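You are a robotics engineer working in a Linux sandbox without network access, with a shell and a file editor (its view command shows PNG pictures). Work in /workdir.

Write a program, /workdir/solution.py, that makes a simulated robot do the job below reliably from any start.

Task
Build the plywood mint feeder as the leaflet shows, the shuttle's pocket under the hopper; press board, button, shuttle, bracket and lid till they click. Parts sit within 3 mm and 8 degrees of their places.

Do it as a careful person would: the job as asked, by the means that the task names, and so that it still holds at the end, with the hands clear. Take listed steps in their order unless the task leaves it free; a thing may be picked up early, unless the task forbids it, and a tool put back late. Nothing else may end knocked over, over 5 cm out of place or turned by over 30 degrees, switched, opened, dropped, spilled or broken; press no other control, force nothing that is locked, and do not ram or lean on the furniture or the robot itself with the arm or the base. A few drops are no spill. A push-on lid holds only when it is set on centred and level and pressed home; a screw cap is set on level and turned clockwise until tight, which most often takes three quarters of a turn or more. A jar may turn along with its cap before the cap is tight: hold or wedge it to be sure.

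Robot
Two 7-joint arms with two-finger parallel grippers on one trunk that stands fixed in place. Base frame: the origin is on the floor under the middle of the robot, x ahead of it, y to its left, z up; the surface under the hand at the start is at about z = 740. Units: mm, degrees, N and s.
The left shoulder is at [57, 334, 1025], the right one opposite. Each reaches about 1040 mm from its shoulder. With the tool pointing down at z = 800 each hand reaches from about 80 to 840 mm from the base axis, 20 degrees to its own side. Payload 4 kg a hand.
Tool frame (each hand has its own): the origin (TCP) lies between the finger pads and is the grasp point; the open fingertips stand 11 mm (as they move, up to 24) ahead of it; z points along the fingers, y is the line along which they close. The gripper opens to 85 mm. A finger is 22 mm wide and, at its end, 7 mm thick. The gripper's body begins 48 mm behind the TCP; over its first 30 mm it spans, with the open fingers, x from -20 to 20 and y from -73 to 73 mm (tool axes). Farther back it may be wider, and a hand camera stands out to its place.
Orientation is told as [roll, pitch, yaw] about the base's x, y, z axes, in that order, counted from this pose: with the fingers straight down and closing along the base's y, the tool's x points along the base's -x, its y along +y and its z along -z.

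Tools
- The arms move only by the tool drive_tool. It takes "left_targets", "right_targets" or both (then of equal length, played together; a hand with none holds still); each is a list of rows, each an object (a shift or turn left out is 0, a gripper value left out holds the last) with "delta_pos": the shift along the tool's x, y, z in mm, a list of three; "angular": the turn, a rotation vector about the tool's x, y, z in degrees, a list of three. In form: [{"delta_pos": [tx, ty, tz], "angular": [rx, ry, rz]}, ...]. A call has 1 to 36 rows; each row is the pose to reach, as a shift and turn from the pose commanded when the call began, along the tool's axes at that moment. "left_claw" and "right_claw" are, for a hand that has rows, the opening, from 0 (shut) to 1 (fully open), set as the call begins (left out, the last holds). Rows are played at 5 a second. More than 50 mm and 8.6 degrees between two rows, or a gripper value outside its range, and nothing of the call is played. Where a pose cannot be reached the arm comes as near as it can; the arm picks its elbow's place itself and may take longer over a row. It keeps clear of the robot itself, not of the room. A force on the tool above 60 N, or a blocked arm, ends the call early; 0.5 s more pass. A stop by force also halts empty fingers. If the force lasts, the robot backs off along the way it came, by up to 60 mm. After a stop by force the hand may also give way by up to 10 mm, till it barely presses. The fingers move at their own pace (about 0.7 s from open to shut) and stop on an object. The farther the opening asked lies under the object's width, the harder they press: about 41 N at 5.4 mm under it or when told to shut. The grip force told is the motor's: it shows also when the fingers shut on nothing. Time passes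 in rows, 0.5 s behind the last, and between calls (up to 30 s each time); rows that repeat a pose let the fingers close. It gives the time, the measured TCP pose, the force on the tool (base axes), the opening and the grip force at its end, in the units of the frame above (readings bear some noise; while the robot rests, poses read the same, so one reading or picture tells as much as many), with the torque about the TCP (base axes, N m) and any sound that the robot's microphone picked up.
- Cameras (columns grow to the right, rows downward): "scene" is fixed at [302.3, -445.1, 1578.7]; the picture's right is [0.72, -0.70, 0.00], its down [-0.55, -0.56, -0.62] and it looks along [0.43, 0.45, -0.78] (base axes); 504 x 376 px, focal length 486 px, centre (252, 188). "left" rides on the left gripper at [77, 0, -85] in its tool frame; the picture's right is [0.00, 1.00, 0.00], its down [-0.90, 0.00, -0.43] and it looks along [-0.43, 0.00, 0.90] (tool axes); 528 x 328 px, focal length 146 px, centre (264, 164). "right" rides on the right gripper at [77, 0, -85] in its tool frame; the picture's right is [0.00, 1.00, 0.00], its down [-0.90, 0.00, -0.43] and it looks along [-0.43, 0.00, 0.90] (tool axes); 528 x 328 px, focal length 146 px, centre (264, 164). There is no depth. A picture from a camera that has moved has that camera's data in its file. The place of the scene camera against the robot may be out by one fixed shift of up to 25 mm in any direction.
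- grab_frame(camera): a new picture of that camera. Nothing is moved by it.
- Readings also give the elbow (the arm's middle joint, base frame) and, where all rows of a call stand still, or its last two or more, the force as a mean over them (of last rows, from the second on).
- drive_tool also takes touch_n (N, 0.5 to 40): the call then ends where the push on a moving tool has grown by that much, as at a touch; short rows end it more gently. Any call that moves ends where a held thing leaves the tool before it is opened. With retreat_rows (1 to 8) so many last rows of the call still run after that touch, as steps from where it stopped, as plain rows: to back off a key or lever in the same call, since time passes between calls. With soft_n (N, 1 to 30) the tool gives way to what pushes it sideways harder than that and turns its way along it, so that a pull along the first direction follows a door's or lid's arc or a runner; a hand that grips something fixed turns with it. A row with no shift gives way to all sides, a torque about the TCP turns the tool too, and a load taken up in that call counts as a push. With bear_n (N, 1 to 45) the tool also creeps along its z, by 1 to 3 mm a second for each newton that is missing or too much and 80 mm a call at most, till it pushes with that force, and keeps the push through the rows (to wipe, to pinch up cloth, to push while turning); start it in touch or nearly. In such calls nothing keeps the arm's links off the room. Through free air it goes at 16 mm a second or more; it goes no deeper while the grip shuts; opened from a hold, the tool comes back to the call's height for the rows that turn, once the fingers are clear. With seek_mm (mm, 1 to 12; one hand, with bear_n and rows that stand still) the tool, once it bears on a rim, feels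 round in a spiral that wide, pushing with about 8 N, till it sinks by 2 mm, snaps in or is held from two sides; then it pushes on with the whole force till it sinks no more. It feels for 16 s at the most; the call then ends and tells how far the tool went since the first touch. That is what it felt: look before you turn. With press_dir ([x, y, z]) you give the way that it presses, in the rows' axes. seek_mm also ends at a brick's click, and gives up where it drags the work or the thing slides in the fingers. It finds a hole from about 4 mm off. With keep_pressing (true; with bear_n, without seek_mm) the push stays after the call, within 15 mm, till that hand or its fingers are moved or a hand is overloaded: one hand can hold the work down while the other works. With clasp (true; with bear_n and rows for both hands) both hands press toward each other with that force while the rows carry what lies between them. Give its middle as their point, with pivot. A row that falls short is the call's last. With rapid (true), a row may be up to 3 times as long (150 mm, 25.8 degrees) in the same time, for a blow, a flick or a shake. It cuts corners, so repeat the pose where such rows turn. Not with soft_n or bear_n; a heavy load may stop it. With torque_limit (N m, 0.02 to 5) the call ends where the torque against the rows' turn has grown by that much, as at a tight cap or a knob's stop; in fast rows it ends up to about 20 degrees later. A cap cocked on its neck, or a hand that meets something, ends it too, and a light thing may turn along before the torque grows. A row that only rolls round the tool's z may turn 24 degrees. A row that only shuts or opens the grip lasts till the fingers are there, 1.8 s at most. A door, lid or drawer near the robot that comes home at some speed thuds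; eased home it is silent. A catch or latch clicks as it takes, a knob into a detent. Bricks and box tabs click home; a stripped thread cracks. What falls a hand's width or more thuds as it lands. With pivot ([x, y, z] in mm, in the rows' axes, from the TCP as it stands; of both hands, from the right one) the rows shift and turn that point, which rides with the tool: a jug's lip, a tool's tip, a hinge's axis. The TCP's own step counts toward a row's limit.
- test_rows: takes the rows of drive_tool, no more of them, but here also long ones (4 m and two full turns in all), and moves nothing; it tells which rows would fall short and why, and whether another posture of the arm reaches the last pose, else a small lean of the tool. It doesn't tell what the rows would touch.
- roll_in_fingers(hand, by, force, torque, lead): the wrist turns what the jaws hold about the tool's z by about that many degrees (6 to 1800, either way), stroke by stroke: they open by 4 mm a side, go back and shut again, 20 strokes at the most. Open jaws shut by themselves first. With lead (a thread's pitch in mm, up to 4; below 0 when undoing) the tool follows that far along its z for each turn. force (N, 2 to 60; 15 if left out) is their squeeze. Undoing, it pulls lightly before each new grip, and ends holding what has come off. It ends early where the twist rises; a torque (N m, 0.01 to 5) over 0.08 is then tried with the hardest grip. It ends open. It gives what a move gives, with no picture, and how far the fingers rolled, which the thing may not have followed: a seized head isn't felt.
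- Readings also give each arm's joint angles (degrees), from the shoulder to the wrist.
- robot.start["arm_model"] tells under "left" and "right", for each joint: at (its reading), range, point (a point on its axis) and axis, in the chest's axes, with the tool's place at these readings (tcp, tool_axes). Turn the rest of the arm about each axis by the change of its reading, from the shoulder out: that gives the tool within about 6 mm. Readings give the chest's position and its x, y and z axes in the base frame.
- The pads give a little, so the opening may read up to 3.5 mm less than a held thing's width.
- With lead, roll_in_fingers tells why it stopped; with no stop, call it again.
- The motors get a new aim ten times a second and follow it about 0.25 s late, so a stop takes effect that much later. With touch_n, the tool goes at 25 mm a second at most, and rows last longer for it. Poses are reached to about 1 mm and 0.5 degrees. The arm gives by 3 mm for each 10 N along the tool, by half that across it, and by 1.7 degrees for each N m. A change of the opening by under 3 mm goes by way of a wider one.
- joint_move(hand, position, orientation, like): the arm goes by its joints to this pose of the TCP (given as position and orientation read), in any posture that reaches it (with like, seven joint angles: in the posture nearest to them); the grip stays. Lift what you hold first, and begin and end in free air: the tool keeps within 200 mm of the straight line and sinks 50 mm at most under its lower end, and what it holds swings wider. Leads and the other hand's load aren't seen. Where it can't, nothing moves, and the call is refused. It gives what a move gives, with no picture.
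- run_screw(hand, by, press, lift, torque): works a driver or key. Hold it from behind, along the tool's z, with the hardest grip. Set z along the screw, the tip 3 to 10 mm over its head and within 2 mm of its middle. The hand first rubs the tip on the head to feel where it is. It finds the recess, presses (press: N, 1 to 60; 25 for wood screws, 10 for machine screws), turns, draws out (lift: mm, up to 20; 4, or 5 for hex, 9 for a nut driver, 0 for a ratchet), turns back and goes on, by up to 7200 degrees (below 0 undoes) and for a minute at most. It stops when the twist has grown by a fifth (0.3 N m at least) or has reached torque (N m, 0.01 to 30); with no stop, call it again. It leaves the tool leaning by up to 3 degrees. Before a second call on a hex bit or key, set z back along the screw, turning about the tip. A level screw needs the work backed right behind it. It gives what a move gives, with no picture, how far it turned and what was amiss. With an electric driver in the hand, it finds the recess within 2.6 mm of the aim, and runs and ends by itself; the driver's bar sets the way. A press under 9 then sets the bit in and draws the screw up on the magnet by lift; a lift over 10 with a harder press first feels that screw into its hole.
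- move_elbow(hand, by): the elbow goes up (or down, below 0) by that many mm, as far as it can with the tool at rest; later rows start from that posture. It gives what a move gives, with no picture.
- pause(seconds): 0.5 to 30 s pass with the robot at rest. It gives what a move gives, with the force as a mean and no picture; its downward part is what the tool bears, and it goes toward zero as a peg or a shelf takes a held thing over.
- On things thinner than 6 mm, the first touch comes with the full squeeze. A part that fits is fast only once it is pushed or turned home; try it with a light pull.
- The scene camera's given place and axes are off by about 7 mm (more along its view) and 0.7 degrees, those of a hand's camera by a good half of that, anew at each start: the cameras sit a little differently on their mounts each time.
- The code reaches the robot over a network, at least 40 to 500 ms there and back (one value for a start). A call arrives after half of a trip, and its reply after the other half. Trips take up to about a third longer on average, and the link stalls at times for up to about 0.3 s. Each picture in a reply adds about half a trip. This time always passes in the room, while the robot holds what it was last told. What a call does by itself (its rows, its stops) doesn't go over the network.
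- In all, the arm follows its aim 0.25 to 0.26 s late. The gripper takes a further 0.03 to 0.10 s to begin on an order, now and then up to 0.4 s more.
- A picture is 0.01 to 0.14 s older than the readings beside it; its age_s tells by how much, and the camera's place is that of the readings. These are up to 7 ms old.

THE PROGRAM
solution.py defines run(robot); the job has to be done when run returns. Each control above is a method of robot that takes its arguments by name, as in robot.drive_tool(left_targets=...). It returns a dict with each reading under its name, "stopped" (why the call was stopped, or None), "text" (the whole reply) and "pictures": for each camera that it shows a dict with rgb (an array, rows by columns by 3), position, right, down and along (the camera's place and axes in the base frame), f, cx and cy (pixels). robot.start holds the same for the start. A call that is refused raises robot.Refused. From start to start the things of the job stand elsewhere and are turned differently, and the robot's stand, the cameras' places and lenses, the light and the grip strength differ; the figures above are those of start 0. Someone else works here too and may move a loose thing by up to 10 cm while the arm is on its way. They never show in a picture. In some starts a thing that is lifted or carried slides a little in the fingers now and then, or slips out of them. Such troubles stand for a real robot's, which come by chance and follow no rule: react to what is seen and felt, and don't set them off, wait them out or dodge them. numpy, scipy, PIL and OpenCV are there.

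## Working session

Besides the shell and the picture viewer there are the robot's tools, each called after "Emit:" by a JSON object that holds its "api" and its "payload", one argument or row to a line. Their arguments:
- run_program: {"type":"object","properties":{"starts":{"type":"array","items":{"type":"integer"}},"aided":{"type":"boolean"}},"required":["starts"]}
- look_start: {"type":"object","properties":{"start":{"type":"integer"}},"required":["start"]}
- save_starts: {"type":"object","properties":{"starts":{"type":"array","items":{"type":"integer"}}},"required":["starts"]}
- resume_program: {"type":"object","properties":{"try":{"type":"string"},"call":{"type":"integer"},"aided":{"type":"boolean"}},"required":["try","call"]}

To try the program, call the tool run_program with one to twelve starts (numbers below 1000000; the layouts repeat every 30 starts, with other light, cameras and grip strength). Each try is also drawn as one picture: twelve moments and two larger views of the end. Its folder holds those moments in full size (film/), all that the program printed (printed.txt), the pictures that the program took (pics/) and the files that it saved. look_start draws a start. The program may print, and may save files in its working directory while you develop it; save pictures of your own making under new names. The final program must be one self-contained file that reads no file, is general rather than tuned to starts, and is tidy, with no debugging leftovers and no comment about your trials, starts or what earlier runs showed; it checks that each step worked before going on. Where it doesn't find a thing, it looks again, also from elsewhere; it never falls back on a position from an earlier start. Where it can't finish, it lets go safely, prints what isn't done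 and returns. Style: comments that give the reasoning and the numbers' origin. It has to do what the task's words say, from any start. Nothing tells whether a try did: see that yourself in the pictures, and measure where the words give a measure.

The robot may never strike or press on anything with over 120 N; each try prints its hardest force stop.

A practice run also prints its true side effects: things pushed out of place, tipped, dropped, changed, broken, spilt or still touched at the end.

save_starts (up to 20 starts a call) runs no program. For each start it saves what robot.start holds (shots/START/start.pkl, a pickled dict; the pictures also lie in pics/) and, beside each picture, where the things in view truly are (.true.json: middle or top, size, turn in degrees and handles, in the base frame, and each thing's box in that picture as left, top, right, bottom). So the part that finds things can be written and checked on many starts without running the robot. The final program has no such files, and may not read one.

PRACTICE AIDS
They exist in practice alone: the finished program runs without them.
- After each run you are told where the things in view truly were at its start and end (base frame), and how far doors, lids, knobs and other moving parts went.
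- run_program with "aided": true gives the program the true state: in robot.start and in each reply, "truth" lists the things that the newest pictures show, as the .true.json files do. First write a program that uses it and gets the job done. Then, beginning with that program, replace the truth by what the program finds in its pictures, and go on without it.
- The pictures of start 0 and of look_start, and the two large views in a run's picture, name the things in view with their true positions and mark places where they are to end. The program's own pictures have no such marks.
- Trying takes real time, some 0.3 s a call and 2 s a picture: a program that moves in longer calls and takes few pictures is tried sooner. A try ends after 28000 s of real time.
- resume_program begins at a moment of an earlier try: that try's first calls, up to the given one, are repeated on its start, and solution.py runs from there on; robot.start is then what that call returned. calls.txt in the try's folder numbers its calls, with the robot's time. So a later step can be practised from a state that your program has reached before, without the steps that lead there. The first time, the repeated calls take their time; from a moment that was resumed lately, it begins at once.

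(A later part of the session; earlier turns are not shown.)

Emit:
{"api": "run_program", "payload": {
  "starts": [6,7,8,9,11,12,13,14,15,16,17,18],
  "aided": true
}}

```text
start 6: the program ran to its end; ended at 851 s after 380 calls; force stops 0; side effects: none; picture: runs/021_start6/film.png
truly, at the start (base frame, mm): feeder base middle [643.0, -169.0, 769.0], turned -14.0 degrees; micro servo middle [781.0, 87.0, 757.0], turned -83.0 degrees; catch cup middle [705.0, 41.0, 755.0], turned -121.0 degrees; feeder wall middle [700.0, 195.0, 783.0], turned -90.0 degrees; feeder wall middle [700.0, 140.0, 783.0], turned -90.0 degrees; feeder deck middle [720.0, -468.0, 754.0], turned 105.0 degrees; hopper tube middle [813.0, -475.0, 782.0], turned 77.0 degrees; feeder controller board middle [576.0, 6.0, 745.0], turned 66.0 degrees; feed button middle [480.0, -83.0, 751.0], turned -16.0 degrees; mint shuttle middle [553.0, -414.0, 749.0], turned 125.0 degrees; hopper bracket middle [514.0, -313.0, 748.0], turned 59.0 degrees; hopper lid middle [471.0, -223.0, 746.0], turned -52.0 degrees
truly, at the end (base frame, mm): feeder base middle [421.0, 40.0, 769.0], turned 0.0 degrees; catch cup middle [390.0, 62.0, 770.0], turned 144.0 degrees; feeder wall middle [345.0, 74.0, 783.0], turned -180.0 degrees; feeder wall middle [497.0, 75.0, 783.0], turned -180.0 degrees; feeder deck middle [421.0, 75.0, 820.0], turned 0.0 degrees; hopper tube middle [443.0, 72.0, 870.0], turned 138.0 degrees; feeder controller board middle [382.0, 4.0, 764.0], turned 0.0 degrees; feed button middle [473.0, 5.0, 768.0], turned -1.0 degrees; mint shuttle middle [440.0, 88.0, 829.0], turned 0.0 degrees; hopper bracket middle [456.0, 71.0, 829.0], turned 0.0 degrees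; hopper lid middle [443.0, 72.0, 910.0], turned -21.0 degrees
Trying again: the part left the fingers.
Trying again: the part left the fingers.
The feeder is built.

start 7: the program ran to its end; ended at 1000 s after 528 calls; force stops 0; side effects: none; picture: runs/021_start7/film.png
truly, at the start (base frame, mm): feeder base middle [578.0, 0.0, 769.0], turned -79.0 degrees; micro servo middle [581.0, 181.0, 757.0], turned 133.0 degrees; catch cup middle [730.0, 65.0, 755.0], turned -21.0 degrees; feeder wall middle [600.0, 295.0, 783.0], turned -90.0 degrees; feeder wall middle [600.0, 240.0, 783.0], turned -90.0 degrees; feeder deck middle [580.0, -255.0, 759.0], turned -90.0 degrees; hopper tube middle [440.0, 9.0, 782.0], turned -38.0 degrees; feeder controller board middle [401.0, 118.0, 745.0], turned -169.0 degrees; feed button middle [755.0, -78.0, 751.0], turned -62.0 degrees; mint shuttle middle [450.0, -275.0, 749.0], turned 177.0 degrees; hopper bracket middle [646.0, -232.0, 750.0], turned 103.0 degrees; hopper lid middle [731.0, -158.0, 746.0], turned 95.0 degrees
truly, at the end (base frame, mm): feeder base middle [578.0, 0.0, 769.0], turned -79.0 degrees; micro servo middle [631.0, 5.0, 807.0], turned -79.0 degrees; catch cup middle [594.0, 34.0, 770.0], turned -26.0 degrees; feeder wall middle [597.0, 81.0, 783.0], turned -79.0 degrees; feeder wall middle [440.0, 200.0, 769.0], turned -82.0 degrees; feeder deck middle [580.0, -255.0, 759.0], turned -90.0 degrees; hopper tube middle [440.0, 9.0, 782.0], turned -38.0 degrees; feeder controller board middle [535.0, 32.0, 764.0], turned -79.0 degrees; feed button middle [552.0, -57.0, 768.0], turned -7.0 degrees; mint shuttle middle [450.0, -275.0, 749.0], turned 177.0 degrees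; hopper bracket middle [646.0, -232.0, 750.0], turned 103.0 degrees; hopper lid middle [731.0, -158.0, 746.0], turned 95.0 degrees; yellow banana plug middle [442.0, -695.0, 746.0], turned -90.0 degrees
Trying again: the part left the fingers.
Trying again: the wall has been tried too often.
Trying again: the wall has been tried too often.
Trying again: the wall has been tried too often.
Trying again: the wall has been tried too often.
Giving up: the wall has been tried too often.
Not put in: wall, deck, shuttle, bracket, tube, lid

start 8: the program ran to its end; ended at 617 s after 305 calls; force stops 0; side effects: none; picture: runs/021_start8/film.png
truly, at the start (base frame, mm): feeder base middle [657.0, -7.0, 769.0], turned 26.0 degrees; micro servo middle [396.0, -119.0, 757.0], turned -129.0 degrees; catch cup middle [695.0, 146.0, 755.0], turned -73.0 degrees; feeder wall middle [600.0, 345.0, 783.0], turned -90.0 degrees; feeder wall middle [600.0, 290.0, 783.0], turned -90.0 degrees; feeder deck middle [582.0, -280.0, 756.0], turned -91.0 degrees; hopper tube middle [479.0, -1.0, 782.0], turned -7.0 degrees; feeder controller board middle [481.0, 261.0, 745.0], turned 39.0 degrees; feed button middle [578.0, 154.0, 751.0], turned 112.0 degrees; mint shuttle middle [700.0, -263.0, 749.0], turned 15.0 degrees; hopper bracket middle [304.0, -161.0, 748.0], turned -36.0 degrees; hopper lid middle [459.0, 98.0, 746.0], turned 49.0 degrees
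truly, at the end (base frame, mm): feeder base middle [361.0, 140.0, 769.0], turned -120.0 degrees; feeder wall middle [429.0, 189.0, 783.0], turned -120.0 degrees; yellow banana plug middle [442.0, -645.0, 746.0], turned -90.0 degrees
The feeder is built.

start 9: the program ran to its end; ended at 597 s after 308 calls; force stops 0; side effects: none; picture: runs/021_start9/film.png
truly, at the start (base frame, mm): feeder base middle [589.0, -98.0, 769.0], turned -96.0 degrees; micro servo middle [589.0, 57.0, 757.0], turned 100.0 degrees; catch cup middle [392.0, -20.0, 755.0], turned -151.0 degrees; feeder wall middle [650.0, 195.0, 783.0], turned -90.0 degrees; feeder wall middle [650.0, 140.0, 783.0], turned -90.0 degrees; feeder deck middle [618.0, -395.0, 759.0], turned -89.0 degrees; hopper tube middle [647.0, 50.0, 782.0], turned -87.0 degrees; feeder controller board middle [770.0, 10.0, 745.0], turned -6.0 degrees; feed button middle [673.0, -245.0, 751.0], turned 178.0 degrees; mint shuttle middle [845.0, -474.0, 749.0], turned -17.0 degrees; hopper bracket middle [472.0, -258.0, 748.0], turned -24.0 degrees; hopper lid middle [726.0, -308.0, 746.0], turned -30.0 degrees
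truly, at the end (base frame, mm): feeder base middle [500.0, 0.0, 769.0], turned -90.0 degrees; catch cup middle [522.0, 31.0, 770.0], turned -136.0 degrees; feeder wall middle [534.0, 76.0, 783.0], turned -90.0 degrees; feeder wall middle [534.0, -76.0, 783.0], turned -90.0 degrees; feeder deck middle [535.0, 1.0, 820.0], turned -90.0 degrees; hopper tube middle [531.0, -21.0, 870.0], turned -103.0 degrees; feeder controller board middle [464.0, 39.0, 764.0], turned -90.0 degrees; feed button middle [464.0, -52.0, 768.0], turned -152.0 degrees; mint shuttle middle [548.0, -19.0, 829.0], turned -90.0 degrees; hopper bracket middle [531.0, -35.0, 829.0], turned -90.0 degrees; hopper lid middle [531.0, -21.0, 910.0], turned 1.0 degrees
The feeder is built.

start 11: the program ran to its end; ended at 772 s after 373 calls; force stops 0; side effects: none; picture: runs/021_start11/film.png
truly, at the start (base frame, mm): feeder base middle [691.0, -45.0, 769.0], turned -166.0 degrees; micro servo middle [543.0, 112.0, 757.0], turned 18.0 degrees; catch cup middle [710.0, -197.0, 755.0], turned 154.0 degrees; feeder wall middle [650.0, 245.0, 783.0], turned -90.0 degrees; feeder wall middle [650.0, 190.0, 783.0], turned -90.0 degrees; feeder deck middle [626.0, -411.0, 754.0], turned -70.0 degrees; hopper tube middle [400.0, -264.0, 782.0], turned 47.0 degrees; feeder controller board middle [756.0, 165.0, 745.0], turned -125.0 degrees; feed button middle [638.0, -179.0, 751.0], turned 102.0 degrees; mint shuttle middle [458.0, -50.0, 749.0], turned -56.0 degrees; hopper bracket middle [478.0, -343.0, 748.0], turned 114.0 degrees; hopper lid middle [798.0, -281.0, 746.0], turned 78.0 degrees
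truly, at the end (base frame, mm): feeder base middle [400.0, 80.0, 769.0], turned -180.0 degrees; catch cup middle [431.0, 58.0, 770.0], turned -142.0 degrees; feeder wall middle [477.0, 46.0, 783.0], turned -180.0 degrees; feeder wall middle [324.0, 46.0, 783.0], turned -180.0 degrees; feeder deck middle [401.0, 46.0, 820.0], turned 180.0 degrees; hopper tube middle [379.0, 51.0, 870.0], turned 76.0 degrees; feeder controller board middle [439.0, 116.0, 764.0], turned -180.0 degrees; feed button middle [348.0, 116.0, 768.0], turned 147.0 degrees; mint shuttle middle [381.0, 32.0, 829.0], turned -180.0 degrees; hopper bracket middle [365.0, 51.0, 829.0], turned -179.0 degrees; yellow banana plug middle [492.0, -745.0, 746.0], turned -90.0 degrees
Trying again: the cup is not where it was.
The feeder is built.

start 12: the program ran to its end; ended at 654 s after 322 calls; force stops 0; side effects: none; picture: runs/021_start12/film.png
truly, at the start (base frame, mm): feeder base middle [500.0, -164.0, 769.0], turned 43.0 degrees; micro servo middle [593.0, 22.0, 757.0], turned 67.0 degrees; catch cup middle [611.0, 246.0, 755.0], turned 47.0 degrees; feeder wall middle [600.0, 145.0, 783.0], turned -90.0 degrees; feeder wall middle [600.0, 90.0, 783.0], turned -90.0 degrees; feeder deck middle [591.0, -452.0, 759.0], turned 104.0 degrees; hopper tube middle [533.0, 9.0, 782.0], turned -101.0 degrees; feeder controller board middle [504.0, 157.0, 745.0], turned -87.0 degrees; feed button middle [658.0, -44.0, 751.0], turned 128.0 degrees; mint shuttle middle [416.0, -413.0, 749.0], turned -39.0 degrees; hopper bracket middle [700.0, -443.0, 748.0], turned -11.0 degrees; hopper lid middle [659.0, -111.0, 746.0], turned 164.0 degrees
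truly, at the end (base frame, mm): feeder base middle [360.0, 1.0, 769.0], turned 90.0 degrees; micro servo middle [307.0, 6.0, 807.0], turned 90.0 degrees; catch cup middle [338.0, -31.0, 770.0], turned 3.0 degrees; feeder wall middle [326.0, -76.0, 783.0], turned -90.0 degrees; feeder wall middle [326.0, 76.0, 783.0], turned -90.0 degrees; feeder deck middle [326.0, 0.0, 820.0], turned 90.0 degrees; hopper tube middle [331.0, 22.0, 870.0], turned -117.0 degrees; feeder controller board middle [396.0, -38.0, 764.0], turned 90.0 degrees; feed button middle [396.0, 53.0, 768.0], turned 158.0 degrees; mint shuttle middle [312.0, 21.0, 829.0], turned 90.0 degrees; hopper bracket middle [330.0, 35.0, 829.0], turned 90.0 degrees; hopper lid middle [331.0, 22.0, 910.0], turned -165.0 degrees
The feeder is built.

start 13: the program ran to its end; ended at 715 s after 373 calls; force stops 0; side effects: none; picture: runs/021_start13/film.png
truly, at the start (base frame, mm): feeder base middle [588.0, 163.0, 769.0], turned 91.0 degrees; micro servo middle [720.0, 195.0, 757.0], turned 58.0 degrees; catch cup middle [346.0, -16.0, 755.0], turned 58.0 degrees; feeder wall middle [600.0, 345.0, 783.0], turned -90.0 degrees; feeder wall middle [600.0, 290.0, 783.0], turned -90.0 degrees; feeder deck middle [613.0, -242.0, 756.0], turned 95.0 degrees; hopper tube middle [379.0, -240.0, 782.0], turned 74.0 degrees; feeder controller board middle [429.0, 157.0, 745.0], turned -19.0 degrees; feed button middle [779.0, -252.0, 751.0], turned -115.0 degrees; mint shuttle middle [499.0, -207.0, 749.0], turned -123.0 degrees; hopper bracket middle [726.0, 59.0, 748.0], turned -129.0 degrees; hopper lid middle [458.0, 14.0, 746.0], turned 138.0 degrees
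truly, at the end (base frame, mm): feeder base middle [580.0, 2.0, 769.0], turned 90.0 degrees; catch cup middle [558.0, -29.0, 770.0], turned 43.0 degrees; feeder wall middle [546.0, 78.0, 783.0], turned -90.0 degrees; feeder deck middle [547.0, 1.0, 820.0], turned 90.0 degrees; hopper tube middle [551.0, 23.0, 870.0], turned 17.0 degrees; feeder controller board middle [617.0, -37.0, 764.0], turned 90.0 degrees; mint shuttle middle [532.0, 22.0, 829.0], turned 93.0 degrees; hopper bracket middle [551.0, 37.0, 829.0], turned 90.0 degrees; hopper lid middle [551.0, 23.0, 910.0], turned 150.0 degrees; yellow banana plug middle [442.0, -645.0, 746.0], turned -90.0 degrees
Trying again: the part left the fingers.
Trying again: the lid is not where it was.
The feeder is built.

start 14: the program ran to its end; ended at 701 s after 365 calls; force stops 0; side effects: none; picture: runs/021_start14/film.png
truly, at the start (base frame, mm): feeder base middle [712.0, -133.0, 769.0], turned 13.0 degrees; micro servo middle [503.0, 11.0, 757.0], turned 166.0 degrees; catch cup middle [694.0, 6.0, 755.0], turned -164.0 degrees; feeder wall middle [700.0, 195.0, 783.0], turned -90.0 degrees; feeder wall middle [700.0, 140.0, 783.0], turned -90.0 degrees; feeder deck middle [479.0, -166.0, 747.0], turned 167.0 degrees; hopper tube middle [847.0, -253.0, 782.0], turned -8.0 degrees; feeder controller board middle [455.0, 89.0, 745.0], turned 89.0 degrees; feed button middle [604.0, -462.0, 751.0], turned -71.0 degrees; mint shuttle middle [604.0, -344.0, 749.0], turned -63.0 degrees; hopper bracket middle [756.0, -462.0, 748.0], turned 126.0 degrees; hopper lid middle [460.0, -302.0, 746.0], turned 152.0 degrees
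truly, at the end (base frame, mm): feeder base middle [438.0, 122.0, 769.0], turned 0.0 degrees; catch cup middle [408.0, 146.0, 772.0], turned 151.0 degrees; feeder wall middle [514.0, 155.0, 783.0], turned 180.0 degrees; feeder deck middle [438.0, 155.0, 820.0], turned -1.0 degrees; hopper tube middle [461.0, 151.0, 870.0], turned 67.0 degrees; feeder controller board middle [399.0, 86.0, 764.0], turned 0.0 degrees; feed button middle [490.0, 85.0, 768.0], turned -11.0 degrees; mint shuttle middle [458.0, 169.0, 829.0], turned 1.0 degrees; hopper bracket middle [473.0, 151.0, 829.0], turned 0.0 degrees; hopper lid middle [461.0, 151.0, 910.0], turned -166.0 degrees
The feeder is built.

start 15: the program ran to its end; ended at 175 s after 69 calls; force stops 0; side effects: none; picture: runs/021_start15/film.png
truly, at the start (base frame, mm): feeder base middle [412.0, 80.0, 769.0], turned 30.0 degrees; micro servo middle [739.0, 135.0, 757.0], turned -60.0 degrees; catch cup middle [756.0, -67.0, 755.0], turned 179.0 degrees; feeder wall middle [650.0, 245.0, 783.0], turned -90.0 degrees; feeder wall middle [650.0, 190.0, 783.0], turned -90.0 degrees; feeder deck middle [659.0, -37.0, 747.0], turned -104.0 degrees; hopper tube middle [531.0, -103.0, 782.0], turned 46.0 degrees; feeder controller board middle [566.0, 264.0, 745.0], turned -82.0 degrees; feed button middle [736.0, -279.0, 751.0], turned -39.0 degrees; mint shuttle middle [486.0, -259.0, 749.0], turned -19.0 degrees; hopper bracket middle [583.0, -174.0, 748.0], turned -177.0 degrees; hopper lid middle [568.0, -238.0, 746.0], turned -167.0 degrees
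truly, at the end (base frame, mm): feeder base middle [412.0, 80.0, 769.0], turned 30.0 degrees; micro servo middle [739.0, 135.0, 757.0], turned -60.0 degrees; catch cup middle [756.0, -67.0, 755.0], turned 179.0 degrees; feeder wall middle [650.0, 245.0, 783.0], turned -90.0 degrees; feeder wall middle [650.0, 190.0, 783.0], turned -90.0 degrees; feeder deck middle [659.0, -37.0, 747.0], turned -104.0 degrees; hopper tube middle [531.0, -103.0, 782.0], turned 46.0 degrees; feeder controller board middle [501.0, 149.0, 756.0], turned 162.0 degrees; feed button middle [736.0, -279.0, 751.0], turned -39.0 degrees; mint shuttle middle [486.0, -259.0, 749.0], turned -19.0 degrees; hopper bracket middle [583.0, -174.0, 748.0], turned -177.0 degrees; hopper lid middle [568.0, -238.0, 746.0], turned -167.0 degrees; yellow banana plug middle [492.0, -745.0, 746.0], turned -90.0 degrees
Trying again: the part left the fingers.
Trying again: there is no way to take the board.
Trying again: there is no way to take the board.
Trying again: there is no way to take the board.
Trying again: there is no way to take the board.
Giving up: there is no way to take the board.
Not put in: board, button, cup, servo, wall, wall, deck, shuttle, bracket, tube, lid

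start 16: the program ran to its end; ended at 716 s after 359 calls; force stops 0; side effects: none; picture: runs/021_start16/film.png
truly, at the start (base frame, mm): feeder base middle [638.0, 63.0, 769.0], turned 161.0 degrees; micro servo middle [659.0, 252.0, 757.0], turned 119.0 degrees; catch cup middle [380.0, 207.0, 755.0], turned 96.0 degrees; feeder wall middle [600.0, 295.0, 783.0], turned -90.0 degrees; feeder wall middle [600.0, 240.0, 783.0], turned -90.0 degrees; feeder deck middle [677.0, -338.0, 751.0], turned -118.0 degrees; hopper tube middle [483.0, 74.0, 782.0], turned -94.0 degrees; feeder controller board middle [429.0, 291.0, 745.0], turned -94.0 degrees; feed button middle [439.0, 9.0, 751.0], turned 11.0 degrees; mint shuttle middle [407.0, -325.0, 749.0], turned 172.0 degrees; hopper bracket middle [417.0, -218.0, 748.0], turned 57.0 degrees; hopper lid middle [742.0, -178.0, 746.0], turned 112.0 degrees
truly, at the end (base frame, mm): feeder base middle [521.0, -80.0, 769.0], turned -151.0 degrees; feeder wall middle [605.0, -73.0, 783.0], turned -151.0 degrees; feeder wall middle [472.0, -147.0, 783.0], turned -151.0 degrees; feeder deck middle [539.0, -110.0, 820.0], turned -151.0 degrees; hopper tube middle [517.0, -118.0, 870.0], turned -109.0 degrees; feeder controller board middle [538.0, -30.0, 764.0], turned -151.0 degrees; feed button middle [459.0, -74.0, 768.0], turned -6.0 degrees; mint shuttle middle [528.0, -132.0, 829.0], turned -150.0 degrees; hopper bracket middle [506.0, -124.0, 829.0], turned -151.0 degrees; hopper lid middle [517.0, -118.0, 910.0], turned 126.0 degrees; yellow banana plug middle [442.0, -695.0, 746.0], turned -90.0 degrees
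Trying again: the fingers did not close on the deck.
The feeder is built.

start 17: the program ran to its end; ended at 760 s after 401 calls; force stops 0; side effects: none; picture: runs/021_start17/film.png
truly, at the start (base frame, mm): feeder base middle [658.0, -59.0, 769.0], turned -90.0 degrees; micro servo middle [525.0, -89.0, 757.0], turned -81.0 degrees; catch cup middle [522.0, -166.0, 755.0], turned -117.0 degrees; feeder wall middle [650.0, 245.0, 783.0], turned -90.0 degrees; feeder wall middle [650.0, 190.0, 783.0], turned -90.0 degrees; feeder deck middle [744.0, -412.0, 747.0], turned -167.0 degrees; hopper tube middle [616.0, 114.0, 782.0], turned 23.0 degrees; feeder controller board middle [533.0, 267.0, 745.0], turned 123.0 degrees; feed button middle [757.0, -246.0, 751.0], turned 89.0 degrees; mint shuttle middle [386.0, -293.0, 749.0], turned 14.0 degrees; hopper bracket middle [820.0, -224.0, 748.0], turned -91.0 degrees; hopper lid middle [760.0, -191.0, 746.0], turned -12.0 degrees
truly, at the end (base frame, mm): feeder base middle [401.0, -1.0, 769.0], turned -90.0 degrees; catch cup middle [423.0, 31.0, 770.0], turned -88.0 degrees; feeder wall middle [435.0, 75.0, 783.0], turned -90.0 degrees; feeder wall middle [435.0, -77.0, 783.0], turned -90.0 degrees; feeder deck middle [435.0, 0.0, 820.0], turned -90.0 degrees; hopper tube middle [431.0, -23.0, 870.0], turned -8.0 degrees; feeder controller board middle [365.0, 38.0, 764.0], turned -89.0 degrees; feed button middle [365.0, -53.0, 768.0], turned 97.0 degrees; mint shuttle middle [449.0, -20.0, 829.0], turned -90.0 degrees; hopper bracket middle [431.0, -35.0, 829.0], turned -89.0 degrees; hopper lid middle [431.0, -23.0, 910.0], turned 49.0 degrees; yellow banana plug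 middle [492.0, -745.0, 746.0], turned -90.0 degrees
Trying again: the part left the fingers.
Trying again: the part left the fingers.
Trying again: stopped in row 1 (left hand): the held thing left the tool; the commanded pose is now the measured one.
The feeder is built.

start 18: the program ran to its end; ended at 749 s after 385 calls; force stops 0; side effects: none; picture: runs/021_start18/film.png
truly, at the start (base frame, mm): feeder base middle [488.0, -91.0, 769.0], turned 67.0 degrees; micro servo middle [662.0, 240.0, 757.0], turned 55.0 degrees; catch cup middle [679.0, 88.0, 755.0], turned 150.0 degrees; feeder wall middle [650.0, 195.0, 783.0], turned -90.0 degrees; feeder wall middle [650.0, 140.0, 783.0], turned -90.0 degrees; feeder deck middle [788.0, -215.0, 747.0], turned -97.0 degrees; hopper tube middle [542.0, -277.0, 782.0], turned 5.0 degrees; feeder controller board middle [512.0, 113.0, 745.0], turned -127.0 degrees; feed button middle [670.0, -141.0, 751.0], turned -90.0 degrees; mint shuttle middle [442.0, -291.0, 749.0], turned 28.0 degrees; hopper bracket middle [691.0, -362.0, 750.0], turned -144.0 degrees; hopper lid middle [693.0, -217.0, 746.0], turned 151.0 degrees
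truly, at the end (base frame, mm): feeder base middle [489.0, -89.0, 769.0], turned 67.0 degrees; micro servo middle [442.0, -63.0, 807.0], turned 67.0 degrees; catch cup middle [457.0, -109.0, 770.0], turned 141.0 degrees; feeder wall middle [428.0, -146.0, 783.0], turned -113.0 degrees; feeder wall middle [487.0, -5.0, 783.0], turned -113.0 degrees; feeder deck middle [458.0, -76.0, 820.0], turned 67.0 degrees; hopper tube middle [470.0, -57.0, 870.0], turned 29.0 degrees; feeder controller board middle [507.0, -138.0, 764.0], turned 67.0 degrees; feed button middle [542.0, -54.0, 768.0], turned -82.0 degrees; mint shuttle middle [453.0, -52.0, 829.0], turned 68.0 degrees; hopper bracket middle [475.0, -45.0, 829.0], turned 67.0 degrees; hopper lid middle [470.0, -57.0, 910.0], turned 173.0 degrees
Trying again: the part left the fingers.
Trying again: the part left the fingers.
The feeder is built.
```

```bash
cd /workdir && cp -r src dev/src_021 && cut -c1-230 runs/021_start7/log.txt | tail -n +16 | head -120
```

```text
[112/44] confirm board [0.76, 0.6] moved [0.4 0.2] False <T [ 0.1 -0.  -0. ] y-0 t0/0>
(v1)[115/46] take board right tilt 0 pinch 0 askew False off [-0.7  0.2 -0.3]
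[117/48]   grip taken board o 54.1 f 22.3 0.70 | 0.71 [0.  0.1 0. ] [-0.1  0.6  0.2] <T [-0.4  0.1  0. ] y-0 t0/0>
(v2)[123/51]   base 0.79 shift [-0.3 -0.1] turn 0.02 <T [ 0.3 -0.4 -0.5] y0 t0/0>
[123/51]   grip hover board o 54.1 f 22.5 0.70 | 0.70 [-0.  0.  0.] [ 0. -0.  0.] | 0.72 [-0.3  0.   0.5] [ 0.  -0.5  0. ] <T [-0.2  0.2 -0.4] y-0 t0/0>
(v3)[127/55]   settled: [0.2 0.1 8.6] [-0.   0.2  0.2] F [ 1.1 -0.9  0.1] o 54.1 
[131/56]   5 N: [0.2 0.3 0.1] [0.1 0.1 0.1] F [-1.5 -1.9  5.1] o 54.1 {'heard': 'snap'} 
[137/62]   base 0.82 shift [0.1 0.1] turn -0.05 <T [ 0.2 -0.6 -0.5] y0 t0/0>
[137/62]   seated board 0.71 misfit 0.14 [ 0.3  0.1 -0.3] [ 0.4  0.2 -0. ] <T [-0.4  0.3  0.3] y0 t0/0> <T [-0.2  0.1 -0. ] y0 t0/0>
(v4)(v5)[145/65] confirm button [0.75] moved [0.5 0. ] False <T [ 0.2  0.2 -0.5] y0 t0/0>
(v6)[148/67] take button right tilt 15 pinch 0 askew False off [-0.4 -0.5  0.1]
[149/69]   grip taken button o 31.1 f 22.7 0.31 | 0.50 [-1.2  0.3  0. ] [0.9 1.6 1.1] <T [-1.1  0.6 -0.4] y0 t0/0>
(v7)[154/72]   base 0.84 shift [0.1 0.4] turn -0.06 <T [ 0.1 -1.  -0.5] y0 t0/0>
[154/72]   grip hover button o 31.1 f 22.8 0.52 | 0.51 [-0. -0. -0.] [-0.  0. -0.] | 0.50 [-0.1 -0.   0.1] [-0.   5.1 -0. ] <T [-1.   0.1 -1.3] y0 t0/0>
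(v8)[162/79]   settled: [-0.3 -0.1 15.4] [ 0.  -0.1  0.2] F [-0.7  0.4 -0.9] o 31.1 
[165/80]   5 N: [-0.2 -0.4  0.3] [-0.1 -0.  -0.2] F [-1.1 -2.1  4.4] o 31.1 {'heard': 'snap'} 
[171/86]   base 0.80 shift [-0.  -0.2] turn -0.00 <T [ 0.1 -0.8 -0.5] y0 t0/0>
[171/86]   seated button 0.74 misfit 0.46 [0.8 0.1 1.4] [ 0.8 -3.1  0. ] <T [-0.3 -0.2  0.1] y0 t0/3> <T [-0.2 -0.1  1.5] y0 t0/0>
(v9)(v10)[187/92] confirm cup [0.43] moved [1.5 0. ] False <T [-0.3  0.7  0. ] y0 t0/0>
(v11)[190/94] take cup left tilt 15 pinch 0 askew False off [ 0.5 -0.6 -0.2]
[191/96]   grip taken cup o 44.3 f 6.0 0.39 | 0.42 [ 0.1 -0.   0. ] [0.1 1.2 0.2] <T [-0.6 -0.3  0.1] y0 t0/0>
(v12)[196/99]   base 0.74 shift [ 0.3 -0.7] turn 0.04 <T [-0.2 -0.2 -0.5] y0 t0/0>
[196/99]   grip hover cup o 44.3 f 6.5 0.41 | 0.44 [ 0.  -0.  -0.3] [-0. -0. -0.] | 0.43 [-0.2 -0.  -0.2] [-0.  -1.2 -0. ] <T [-0.5 -0.1  0.2] y0 t1/0>
(v13)[200/102]   settled: [-0.3 -0.2  6.4] [ 0.3 -0.  -0.1] F [-0.6 -0.3  0.2] o 44.3 
[203/103]   5 N: [ 1.1 -0.2 -2.1] [ 0.2 -0.3  0. ] F [-0.5  0.9  4.8] o 44.3 
[209/109]   base 0.77 shift [-0.1  0.2] turn -0.04 <T [-0.1 -0.4 -0.5] y0 t0/0>
[209/109]   seated cup 0.44 misfit 0.25 [ 0.3 -0.5 -0.1] [0.2 0.6 0.8] <T [-0.4 -0.3  0.1] y0 t0/1> <T [ 0.  -0.9 -0. ] y0 t0/0>
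(v14)(v15)[214/111] confirm servo [0.79, 0.55] moved [0.1 0.4] False <T [-0.2 -0.1 -0. ] y1 t0/0>
(v16)[217/113] take servo left tilt 0 pinch 0 askew False off [0.1 1.3 0.2]
[219/115]   grip taken servo o 12.3 f 23.3 0.48 | 0.52 [-0.  -0.1  0. ] [ 0.4 -1.9  0.3] <T [-0.3  0.2  0.2] y0 t0/0>
(v17)[226/119]   base 0.82 shift [0.2 0.1] turn -0.00 <T [-0.3 -0.5 -0.5] y0 t0/0>
[226/119]   grip hover servo o 11.9 f 22.3 0.33 | 0.35 [-0.   0.  -0.4] [0. 0. 0.] | 0.41 [-1.1  0.   1.3] [0.  1.8 0. ] <T [ 0.4 -0.8  0.6] y0 t0/0>
(v18)[228/120]   settled: [-0.  -0.  13.1] [0.1 0.1 0. ] F [-0.7 -0.2  0.3] o 11.9 
[231/121]   5 N: [-0.3 -0.1  0.7] [ 0.1 -0.   0. ] F [-0.5  0.3  4.7] o 11.9 
[238/127]   base 0.85 shift [ 0.  -0.2] turn 0.01 <T [-0.4 -0.3 -0.5] y0 t0/0>
[238/127]   seated servo 0.53 misfit 0.18 [0.6 0.4 0. ] [ 0.6 -0.5  0.4] <T [-0.8  0.7  1. ] y-0 t0/1> <T [-0.5  0.3  1. ] y0 t0/0>
(v19)(v20)[243/129] confirm wall [0.82] moved [0.5 0.5] False <T [-0.2  0.1 -1. ] y-0 t0/0>
(v21)[248/132] take wall left tilt 0 pinch 0 askew False off [-0.6  0.5 -0. ]
[249/134]   grip taken wall o 6.1 f 22.2 0.79 | 0.82 [-0.3  0.1 -0. ] [ 0.4 -0.4 -0.4] <T [-0.8  0.   1.3] y0 t0/0>
(v22)[253/136]     reply left {} F [-0.5 -0.4  0.2] {'stopped': 'stopped in row 9 (left hand): the held thing left the tool; the commanded pose is now the measured one', 'stopped in row 9 (left hand)': 'the held thing left the too
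[253/136] TROUBLE the part left the fingers
[271/145] find again wall 0.82 (array([563.1, 199.1, 769.6]), -82, 90) <T [-0.5  0.6 -0.5] y1 t90/90>
(v23)(v24)(v25)[295/152]   base 0.84 shift [-0.2 -0.1] turn 0.02 <T [-0.2 -0.2 -0.5] y0 t0/0>
(v26)(v27)(v28)[295/152]   inspect board 0.67 misfit 0.14 showing 725 <T [ 0.1  0.2 -0.2] y0 t0/1>
[295/152]   inspect button 0.67 misfit 0.37 showing 346 <T [-0.6  0.4  0.4] y0 t0/0>
[295/152]   inspect cup 0.40 misfit 1.52 showing 443 <T [-1.1 -1.8  4.3] y0 t0/9>
[295/152]   inspect servo 0.56 misfit 0.30 showing 297 <T [-0.4  0.1  0.1] y0 t0/1>
[301/154] confirm wall [0.8] moved [0.6 0.5] False <T [-0.4 -0.  -0.9] y0 t0/0>
(v29)[305/156] take wall left tilt 0 pinch 0 askew False off [-0.7  0.5  0.7]
[306/158]   grip taken wall o 6.4 f 22.3 0.67 | 0.73 [-0.6  0.2  0. ] [ 0.   0.1 -0.7] <T [-0.9 -0.8  1.3] y0 t1/0>
(v30)[311/161]   base 0.78 shift [0.1 0.1] turn -0.03 <T [-0.3 -0.3 -0.5] y0 t0/0>
[311/161]   grip hover wall o 6.4 f 22.4 0.66 | 0.66 [-0.   0.  -0.4] [0. 0. 0.] | 0.74 [-1.7  0.   4.2] [0.  0.8 0. ] <T [-0.8 -0.6  0.8] y0 t0/0>
(v31)[312/162]   settled: [ 0.4  0.3 14.3] [-0.2  0.   0. ] F [-0.3  0.5 -0.6] o 6.4 
[316/163]   5 N: [ 0.  -0.1  0.7] [-0.1  0.1  0. ] F [-0.1  1.4  6.3] o 6.4 
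[322/169]   base 0.78 shift [0.1 0.1] turn 0.06 <T [-0.4 -0.4 -0.5] y0 t0/0>
[322/169]   seated wall 0.79 misfit 0.32 [ 0.1  0.9 -0.2] [-0.  -0.4 -0.1] <T [ 0.3 -0.1  0.2] y0 t0/0> <T [-0.6 -0.4 -0. ] y0 t0/0>
(v32)(v33)[327/171] confirm wall [0.86] moved [0.8 0.9] False <T [-0.1  0.8  0. ] y0 t90/90>
(v34)[331/173] take wall left tilt -105 pinch 0 askew False off [ 0.4 -0.3  0.3]
[332/175]   grip taken wall o 6.2 f 22.2 0.62 | 0.80 [-0.4  0.1 -0. ] [-0.1 -0.2 -0.5] <T [-0.3 -0.9  0.4] y0 t90/89>
(v35)[335/178]   grip hover wall o 6.2 f 22.4 0.82 | 0.82 [-0.   0.   0.1] [ 0. -0.  0.] | 0.82 [-0.1  0.   0.2] [ 0. -0.  0.] <T [-0.5 -0.1 -0. ] y0 t91/90>
(v36)[340/180] set down wall lean 90 off [ 0.7 -0.  -0.1] force [-0.6  0.6  5. ]
[361/191] find again wall 0.79 (array([479.6, 205.6, 768.9]), -82, 90) <T [ 0.  -0.  -0.1] y-0 t90/90>
(v37)(v38)(v39)[370/193] confirm wall [0.83] moved [0.6 0.7] False <T [ 0.2  0.3 -0.1] y-0 t90/89>
(v40)[374/195] take wall left tilt -105 pinch 0 askew False off [-0.4 -0.   0.8]
[375/197]   grip taken wall o 6.5 f 22.3 0.59 | 0.79 [-0.3 -0.1 -0. ] [-0.1 -0.3 -0.3] <T [-0.  -0.5  0.7] y-0 t90/89>
(v41)[378/200]   grip hover wall o 6.5 f 22.5 0.78 | 0.78 [-0.   0.  -0.2] [0. 0. 0.] | 0.78 [-0.1  0.   0.7] [0.  0.5 0. ] <T [-0.4 -0.7  1.2] y-0 t91/90>
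(v42)[382/202] set down wall lean 90 off [-0.1 -0.4  0. ] force [-0.1  0.5  3.5]
[403/213] find again wall 0.80 (array([479.2, 205.2, 769.2]), -82, 90) <T [-0.6  0.4 -0.2] y-0 t90/90>
(v43)(v44)(v45)[411/215] confirm wall [0.87] moved [0.3 0.4] False <T [-0.5  0.5  0. ] y-0 t90/90>
(v46)[416/217] take wall left tilt -105 pinch 0 askew False off [ 0.1 -0.4  1.3]
[417/219]   grip taken wall o 6.0 f 22.9 0.63 | 0.81 [-0.6  0.1 -0. ] [ 0.  -0.7 -0.7] <T [-0.9 -0.6  0.6] y0 t90/90>
(v47)[420/222]   grip hover wall o 6.0 f 21.8 0.79 | 0.79 [-0.  0.  0.] [0. 0. 0.] | 0.79 [-0.1  0.   0.4] [0.  0.1 0. ] <T [-0.  -0.3 -0.1] y-0 t90/90>
(v48)[424/224] set down wall lean 90 off [ 0.   0.3 -0.1] force [0.5 0.3 5.4]
[445/235] find again wall 0.79 (array([478.6, 205.8, 769. ]), -82, 90) <T [-0.1 -0.2 -0.2] y-0 t90/90>
(v49)(v50)(v51)[453/237] confirm wall [0.83] moved [0.4 0.5] False <T [0.1 0.1 0. ] y-1 t90/89>
(v52)[457/239] take wall left tilt -105 pinch 0 askew False off [-0.2  0.5  0.2]
[459/241]   grip taken wall o 6.2 f 21.9 0.73 | 0.81 [-0.4  0.1 -0. ] [ 0.1  0.2 -0. ] <T [-0.4 -0.3  0.5] y0 t90/89>
(v53)[462/244]   grip hover wall o 6.2 f 21.9 0.75 | 0.77 [ 0.  -0.  -0.5] [-0. -0. -0.] | 0.83 [ 0.1 -0.  -1.5] [-0.  -0.5 -0. ] <T [ 0.2 -0.2 -0.1] y-0 t91/90>
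(v54)[466/246] set down wall lean 90 off [ 0.8  1.1 -0. ] force [-0.2 -0.2  4.5]
[487/257] find again wall 0.78 (array([479.7, 206.5, 769.2]), -82, 90) <T [-0.1  0.  -0.3] y-0 t90/90>
(v55)(v56)(v57)[495/259] confirm wall [0.87] moved [0.3 0.2] False <T [0.1 0.2 0.1] y-0 t90/90>
(v58)[499/261] take wall left tilt -105 pinch 0 askew False off [-0.8 -0.4 -0.2]
[500/263]   grip taken wall o 6.0 f 22.2 0.55 | 0.77 [-0.8  0.2 -0. ] [-0.2 -0.8 -0.9] <T [-0.3 -0.7  0.3] y0 t90/90>
(v59)[503/266]   grip hover wall o 6.0 f 21.9 0.78 | 0.78 [-0.   0.  -0.1] [0. 0. 0.] | 0.78 [-0.   0.   0.4] [0.  0.3 0. ] <T [-0.5 -0.2  0.8] y0 t90/90>
(v60)[508/268] set down wall lean 90 off [ 0.1  0.2 -0.2] force [-0.2  0.4  5. ]
[529/279] find again wall 0.78 (array([478.6, 205.9, 769.1]), -81, 90) <T [-0.  -0.1 -0.1] y0 t90/90>
(v61)(v62)(v63)[538/281] confirm wall [0.87] moved [0.9 0.6] False <T [0.7 0.3 0.1] y1 t90/89>
(v64)[542/283] take wall left tilt -105 pinch 0 askew False off [-0.1  0.2  0.7]
[543/285]   grip taken wall o 6.2 f 22.0 0.73 | 0.80 [ 0.   0.1 -0. ] [-0.3  0.2 -0.2] <T [ 0.4 -0.9  0.1] y0 t90/89>
(v65)[546/288]   grip hover wall o 6.2 f 22.3 0.83 | 0.83 [ 0.  0. -0.] [0. 0. 0.] | 0.83 [ 0.   0.  -0.1] [ 0. -0.  0.] <T [ 0.4 -0.6  0.2] y0 t90/90>
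(v66)[551/290] set down wall lean 90 off [ 0.5 -0.2  0.2] force [-1.2  0.3  5.1]
[571/301] find again wall 0.79 (array([480. , 205.9, 769.1]), -82, 90) <T [-0.4 -0.1 -0.1] y1 t90/90>
(v67)(v68)(v69)[580/303] confirm wall [0.82] moved [0.8 0.7] False <T [0.  0.  0.1] y0 t90/89>
(v70)[584/305] take wall left tilt -105 pinch 0 askew False off [-0.1  0.1  0.2]
[585/307]   grip taken wall o 6.1 f 21.5 0.67 | 0.79 [-0.3 -0.  -0. ] [-0.2 -0.1 -0.2] <T [-0.2 -0.4  0.4] y0 t90/89>
(v71)[588/310]   grip hover wall o 6.1 f 22.3 0.79 | 0.79 [-0.  0. -0.] [0. 0. 0.] | 0.79 [-0.   0.   0.5] [0.  0.3 0. ] <T [-0.5 -0.9  0. ] y-0 t91/90>
(v72)[593/312] set down wall lean 90 off [ 1.3  0.5 -0.1] force [-0.2  0.4  3.1]
[614/323] find again wall 0.78 (array([480.1, 206.2, 769.2]), -81, 90) <T [-0.6 -0.2 -0.1] y0 t90/90>
(v73)(v74)(v75)[621/325] confirm wall [0.88] moved [0.6 0.6] False <T [-0.4  0.   0.1] y0 t90/90>
(v76)[627/328] take wall left tilt -105 pinch 0 askew False off [0.8 0.2 0.1]
[628/330]   grip taken wall o 5.9 f 21.7 0.67 | 0.76 [-0.5  0.1 -0. ] [-0.3 -0.6 -0.2] <T [-0.7 -0.7  0.8] y-0 t90/89>
(v77)[631/333]   grip hover wall o 5.9 f 21.6 0.76 | 0.76 [ 0.   0.  -0.1] [0. 0. 0.] | 0.76 [0.  0.  0.4] [0.  0.4 0. ] <T [ 0.5 -0.4  0.6] y0 t91/90>
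(v78)[636/335] set down wall lean 90 off [-0.1  0.4  0.2] force [-0.1 -0.6  3.6]
[656/346] find again wall 0.78 (array([479.5, 206.2, 769.7]), 99, 90) <T [-1.  -0.  -0.5] y-0 t90/90>
(v79)(v80)(v81)[664/348] confirm wall [0.83] moved [0.7 0.6] False <T [-0.5  0.2 -0.1] y-0 t90/90>
(v82)[669/350] take wall left tilt -105 pinch 0 askew False off [-0.3 -0.2 -0.1]
[670/352]   grip taken wall o 5.8 f 21.8 0.77 | 0.83 [-0.4 -0.  -0. ] [ 0.2 -0.5  0. ] <T [-0.8 -0.5  0.6] y0 t90/90>
(v83)[673/355]   grip hover wall o 5.8 f 21.9 0.76 | 0.75 [ 0.  -0.  -0.3] [-0. -0. -0.] | 0.76 [ 0.1 -0.  -1.1] [-0.  -0.5 -0. ] <T [-0.1 -0.1  0.4] y-0 t90/90>
(v84)[677/357] set down wall lean 90 off [ 0.8 -0.4  0.2] force [-1.   0.   3.8]
[698/368] find again wall 0.78 (array([479.7, 205.8, 769.4]), 99, 90) <T [-0.2  0.  -0.4] y0 t90/90>
(v85)(v86)(v87)[706/370] confirm wall [0.88] moved [0.6 0.4] False <T [-0.1  0.5  0. ] y0 t90/90>
(v88)[711/372] take wall left tilt -105 pinch 0 askew False off [-0.3  0.3  0.3]
[712/374]   grip taken wall o 5.7 f 22.3 0.58 | 0.82 [-0.6  0.1 -0. ] [-0.1 -0.5 -0.7] <T [-0.4 -1.   0.6] y1 t90/90>
(v89)[715/377]   grip hover wall o 5.7 f 21.8 0.81 | 0.81 [-0.  0.  0.] [0. 0. 0.] | 0.82 [-0.1  0.   0.2] [0. 0. 0.] <T [-0.5 -0.5  0.6] y1 t90/90>
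(v90)[719/379] set down wall lean 90 off [ 0.2 -0.1  0.5] force [ 0.  -0.4  2.8]
[740/390] find again wall 0.79 (array([479.1, 205.8, 769.5]), 99, 90) <T [-0.5 -0.  -0.4] y0 t90/90>
(v91)(v92)(v93)[748/392] confirm wall [0.84] moved [0.4 0.3] False <T [-0.3  0.1  0. ] y0 t90/90>
(v94)[753/394] take wall left tilt -105 pinch 0 askew False off [-0.4 -0.   0.6]
[754/396]   grip taken wall o 5.8 f 22.0 0.70 | 0.80 [-0.7 -0.1 -0. ] [ 0.3 -0.4 -0.3] <T [-0.7 -0.8  0.5] y0 t90/90>
(v95)[757/399]   grip hover wall o 5.8 f 22.4 0.80 | 0.80 [-0.  0. -0.] [0. 0. 0.] | 0.80 [-0. -0. -0.] [ 0.  0. -0.] <T [-0.2 -1.  -0.4] y1 t90/90>
```

```bash
cd /workdir && cut -c1-230 runs/021_start15/log.txt | tail -n +16; grep -h "FINAL" runs/021_start14/log.txt; grep -n -A12 "confirm cup" runs/021_start14/log.txt | cut -c1-230
```

```text
[110/42] confirm board [0.65, 0.55] moved [0.2 0.1] False <T [-0.5  0.6 -0. ] y-1 t0/0>
(v1)[113/44] take board left tilt -15 pinch 0 askew False off [ 0.3  0.7 -0.7]
[115/46]   grip taken board o 54.0 f 40.4 0.62 | 0.64 [ 0.2 -0.1  0. ] [ 0.4 -0.1  0.1] <T [ 1.4 -0.6 -0.6] y-0 t0/0>
(v2)[122/48]     reply left {} F [-0.1  0.3 -0.7] {'stopped': 'stopped in row 20 (left hand): the held thing left the tool; the commanded pose is now the measured one', 'stopped in row 20 (left hand)': 'the held thing left the too
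[122/48] TROUBLE the part left the fingers
[139/56] find again board 0.54 (array([500.4, 147.9, 750.3]), 162, 17) <T [-1.3  0.5  1.1] y0 t15/17>
(v3)(v4)(v5)[164/63]   base 0.78 shift [-0.  -0.2] turn -0.05 <T [-0.7  0.6 -0.5] y0 t0/0>
(v6)(v7)(v8)[164/63] TROUBLE there is no way to take the board
[164/63] TROUBLE there is no way to take the board
[164/63] TROUBLE there is no way to take the board
[164/63] TROUBLE there is no way to take the board
[175/66] FINAL base <T [-0.7  0.6 -0.5] y0 t0/0>
[175/66] FINAL board False <T [149.9  52.9  -8. ] y132 t15/0>
[175/66] FINAL button False <T [  51.9 -435.4  -15.5] y0 t0/0>
[175/66] FINAL cup False <T [ 257.1 -318.9  -15. ] y0 t0/0>
[175/66] FINAL servo False <T [ 305.6 -165.9  -49. ] y-90 t0/0>
[175/66] FINAL wall False <T [336.9 -55.1  -0. ] y60 t0/0>
[175/66] FINAL wall False <T [184.9 -55.1  -0. ] y60 t0/0>
[175/66] FINAL deck False <T [ 156.6 -256.9  -73. ] y-134 t0/0>
[175/66] FINAL shuttle False <T [-123.3 -377.6  -79.4] y-49 t0/0>
[175/66] FINAL bracket False <T [ -12.4 -334.5  -81.5] y153 t8/0>
[175/66] FINAL tube False <T [  -9.3 -247.   -88. ] y0 t0/0>
[175/66] FINAL lid False <T [ -43.9 -382.7 -163.4] y0 t0/0>
[701/362] FINAL base <T [-0.1  1.  -0.5] y0 t0/0>
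[701/362] FINAL board True <T [-0.3  0.9 -0. ] y0 t0/0>
[701/362] FINAL button True <T [-0.   0.1  1.5] y0 t0/0>
[701/362] FINAL cup True <T [0.9 3.  2. ] y0 t6/0>
[701/362] FINAL servo True <T [-0.7  1.   1. ] y0 t0/0>
[701/362] FINAL wall True <T [-0.1  0.9 -0. ] y0 t0/0>
[701/362] FINAL wall True <T [-0.1  0.2 -0. ] y0 t0/0>
[701/362] FINAL deck True <T [-0.1  0.  -0. ] y-1 t0/0>
[701/362] FINAL shuttle True <T [0.1 0.8 0.6] y1 t0/0>
[701/362] FINAL bracket True <T [-0.3  0.1 -0.5] y0 t0/0>
[701/362] FINAL tube True <T [ 0.9  0.1 -0. ] y0 t0/0>
[701/362] FINAL lid True <T [0.9 0.1 0.6] y0 t0/0>
41:(v13)(v14)[234/102] confirm cup [0.46] moved [1.7 0. ] False <T [-0.4 -0.5  0. ] y0 t0/0>
42-(v15)[239/105] take cup left tilt -15 pinch 0 askew False off [-1.1  0.3 -1.2]
43-[240/107]   grip taken cup o 44.8 f 10.1 0.28 | 0.48 [-0.7  0.4  0. ] [-0.6  1.1  0.6] <T [-1.9 -0.   0.4] y0 t0/0>
44-(v16)[246/110]   base 0.61 shift [0.1 0.2] turn 0.03 <T [-0.2  0.4 -0.5] y0 t0/0>
45-[246/110]   grip hover cup o 44.8 f 10.5 0.44 | 0.45 [-0.  0.  0.] [-0. -0.  0.] | *0.68 [-3.8 -0.   5.1] [ 0.  -2.7 -0. ] <T [-2.4 -0.5  0.1] y0 t1/0>
46-(v17)[254/117]   settled: [0.1 0.3 4.9] [ 0.2 -0.  -0. ] F [-0.2 -0.3 -0.9] o 44.8 
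47-[258/118]   5 N: [ 0.1 -1.3 -2.5] [ 0.1 -0.3 -0.2] F [-1.  -2.6  4.1] o 44.8 
48-[264/124]   base 0.72 shift [-0.1 -0. ] turn -0.08 <T [-0.1  0.4 -0.5] y0 t0/0>
49-[264/124]   seated cup 0.54 misfit 0.51 [-0.7  2.2  0.4] [4.1 0.4 0.5] <T [0.4 1.  1.7] y0 t6/4> <T [0.8 2.3 2. ] y0 t6/0>
50-(v18)(v19)[281/130] confirm servo [0.53, 0.38] moved [0.7 1.8] False <T [ 0.9 -0.  -0. ] y1 t0/0>
51-(v20)[285/132] take servo right tilt 0 pinch 0 askew False off [ 0.  -0.5  0.8]
52-[287/134]   grip taken servo o 12.4 f 41.3 0.34 | 0.37 [ 0.2 -0.2 -0. ] [-0.5 -0.   1.5] <T [ 1.1  0.1 -0. ] y-1 t0/0>
53-(v21)[296/138]   base 0.73 shift [-0.5 -0.3] turn -0.10 <T [ 0.3  0.7 -0.5] y0 t0/0>
```

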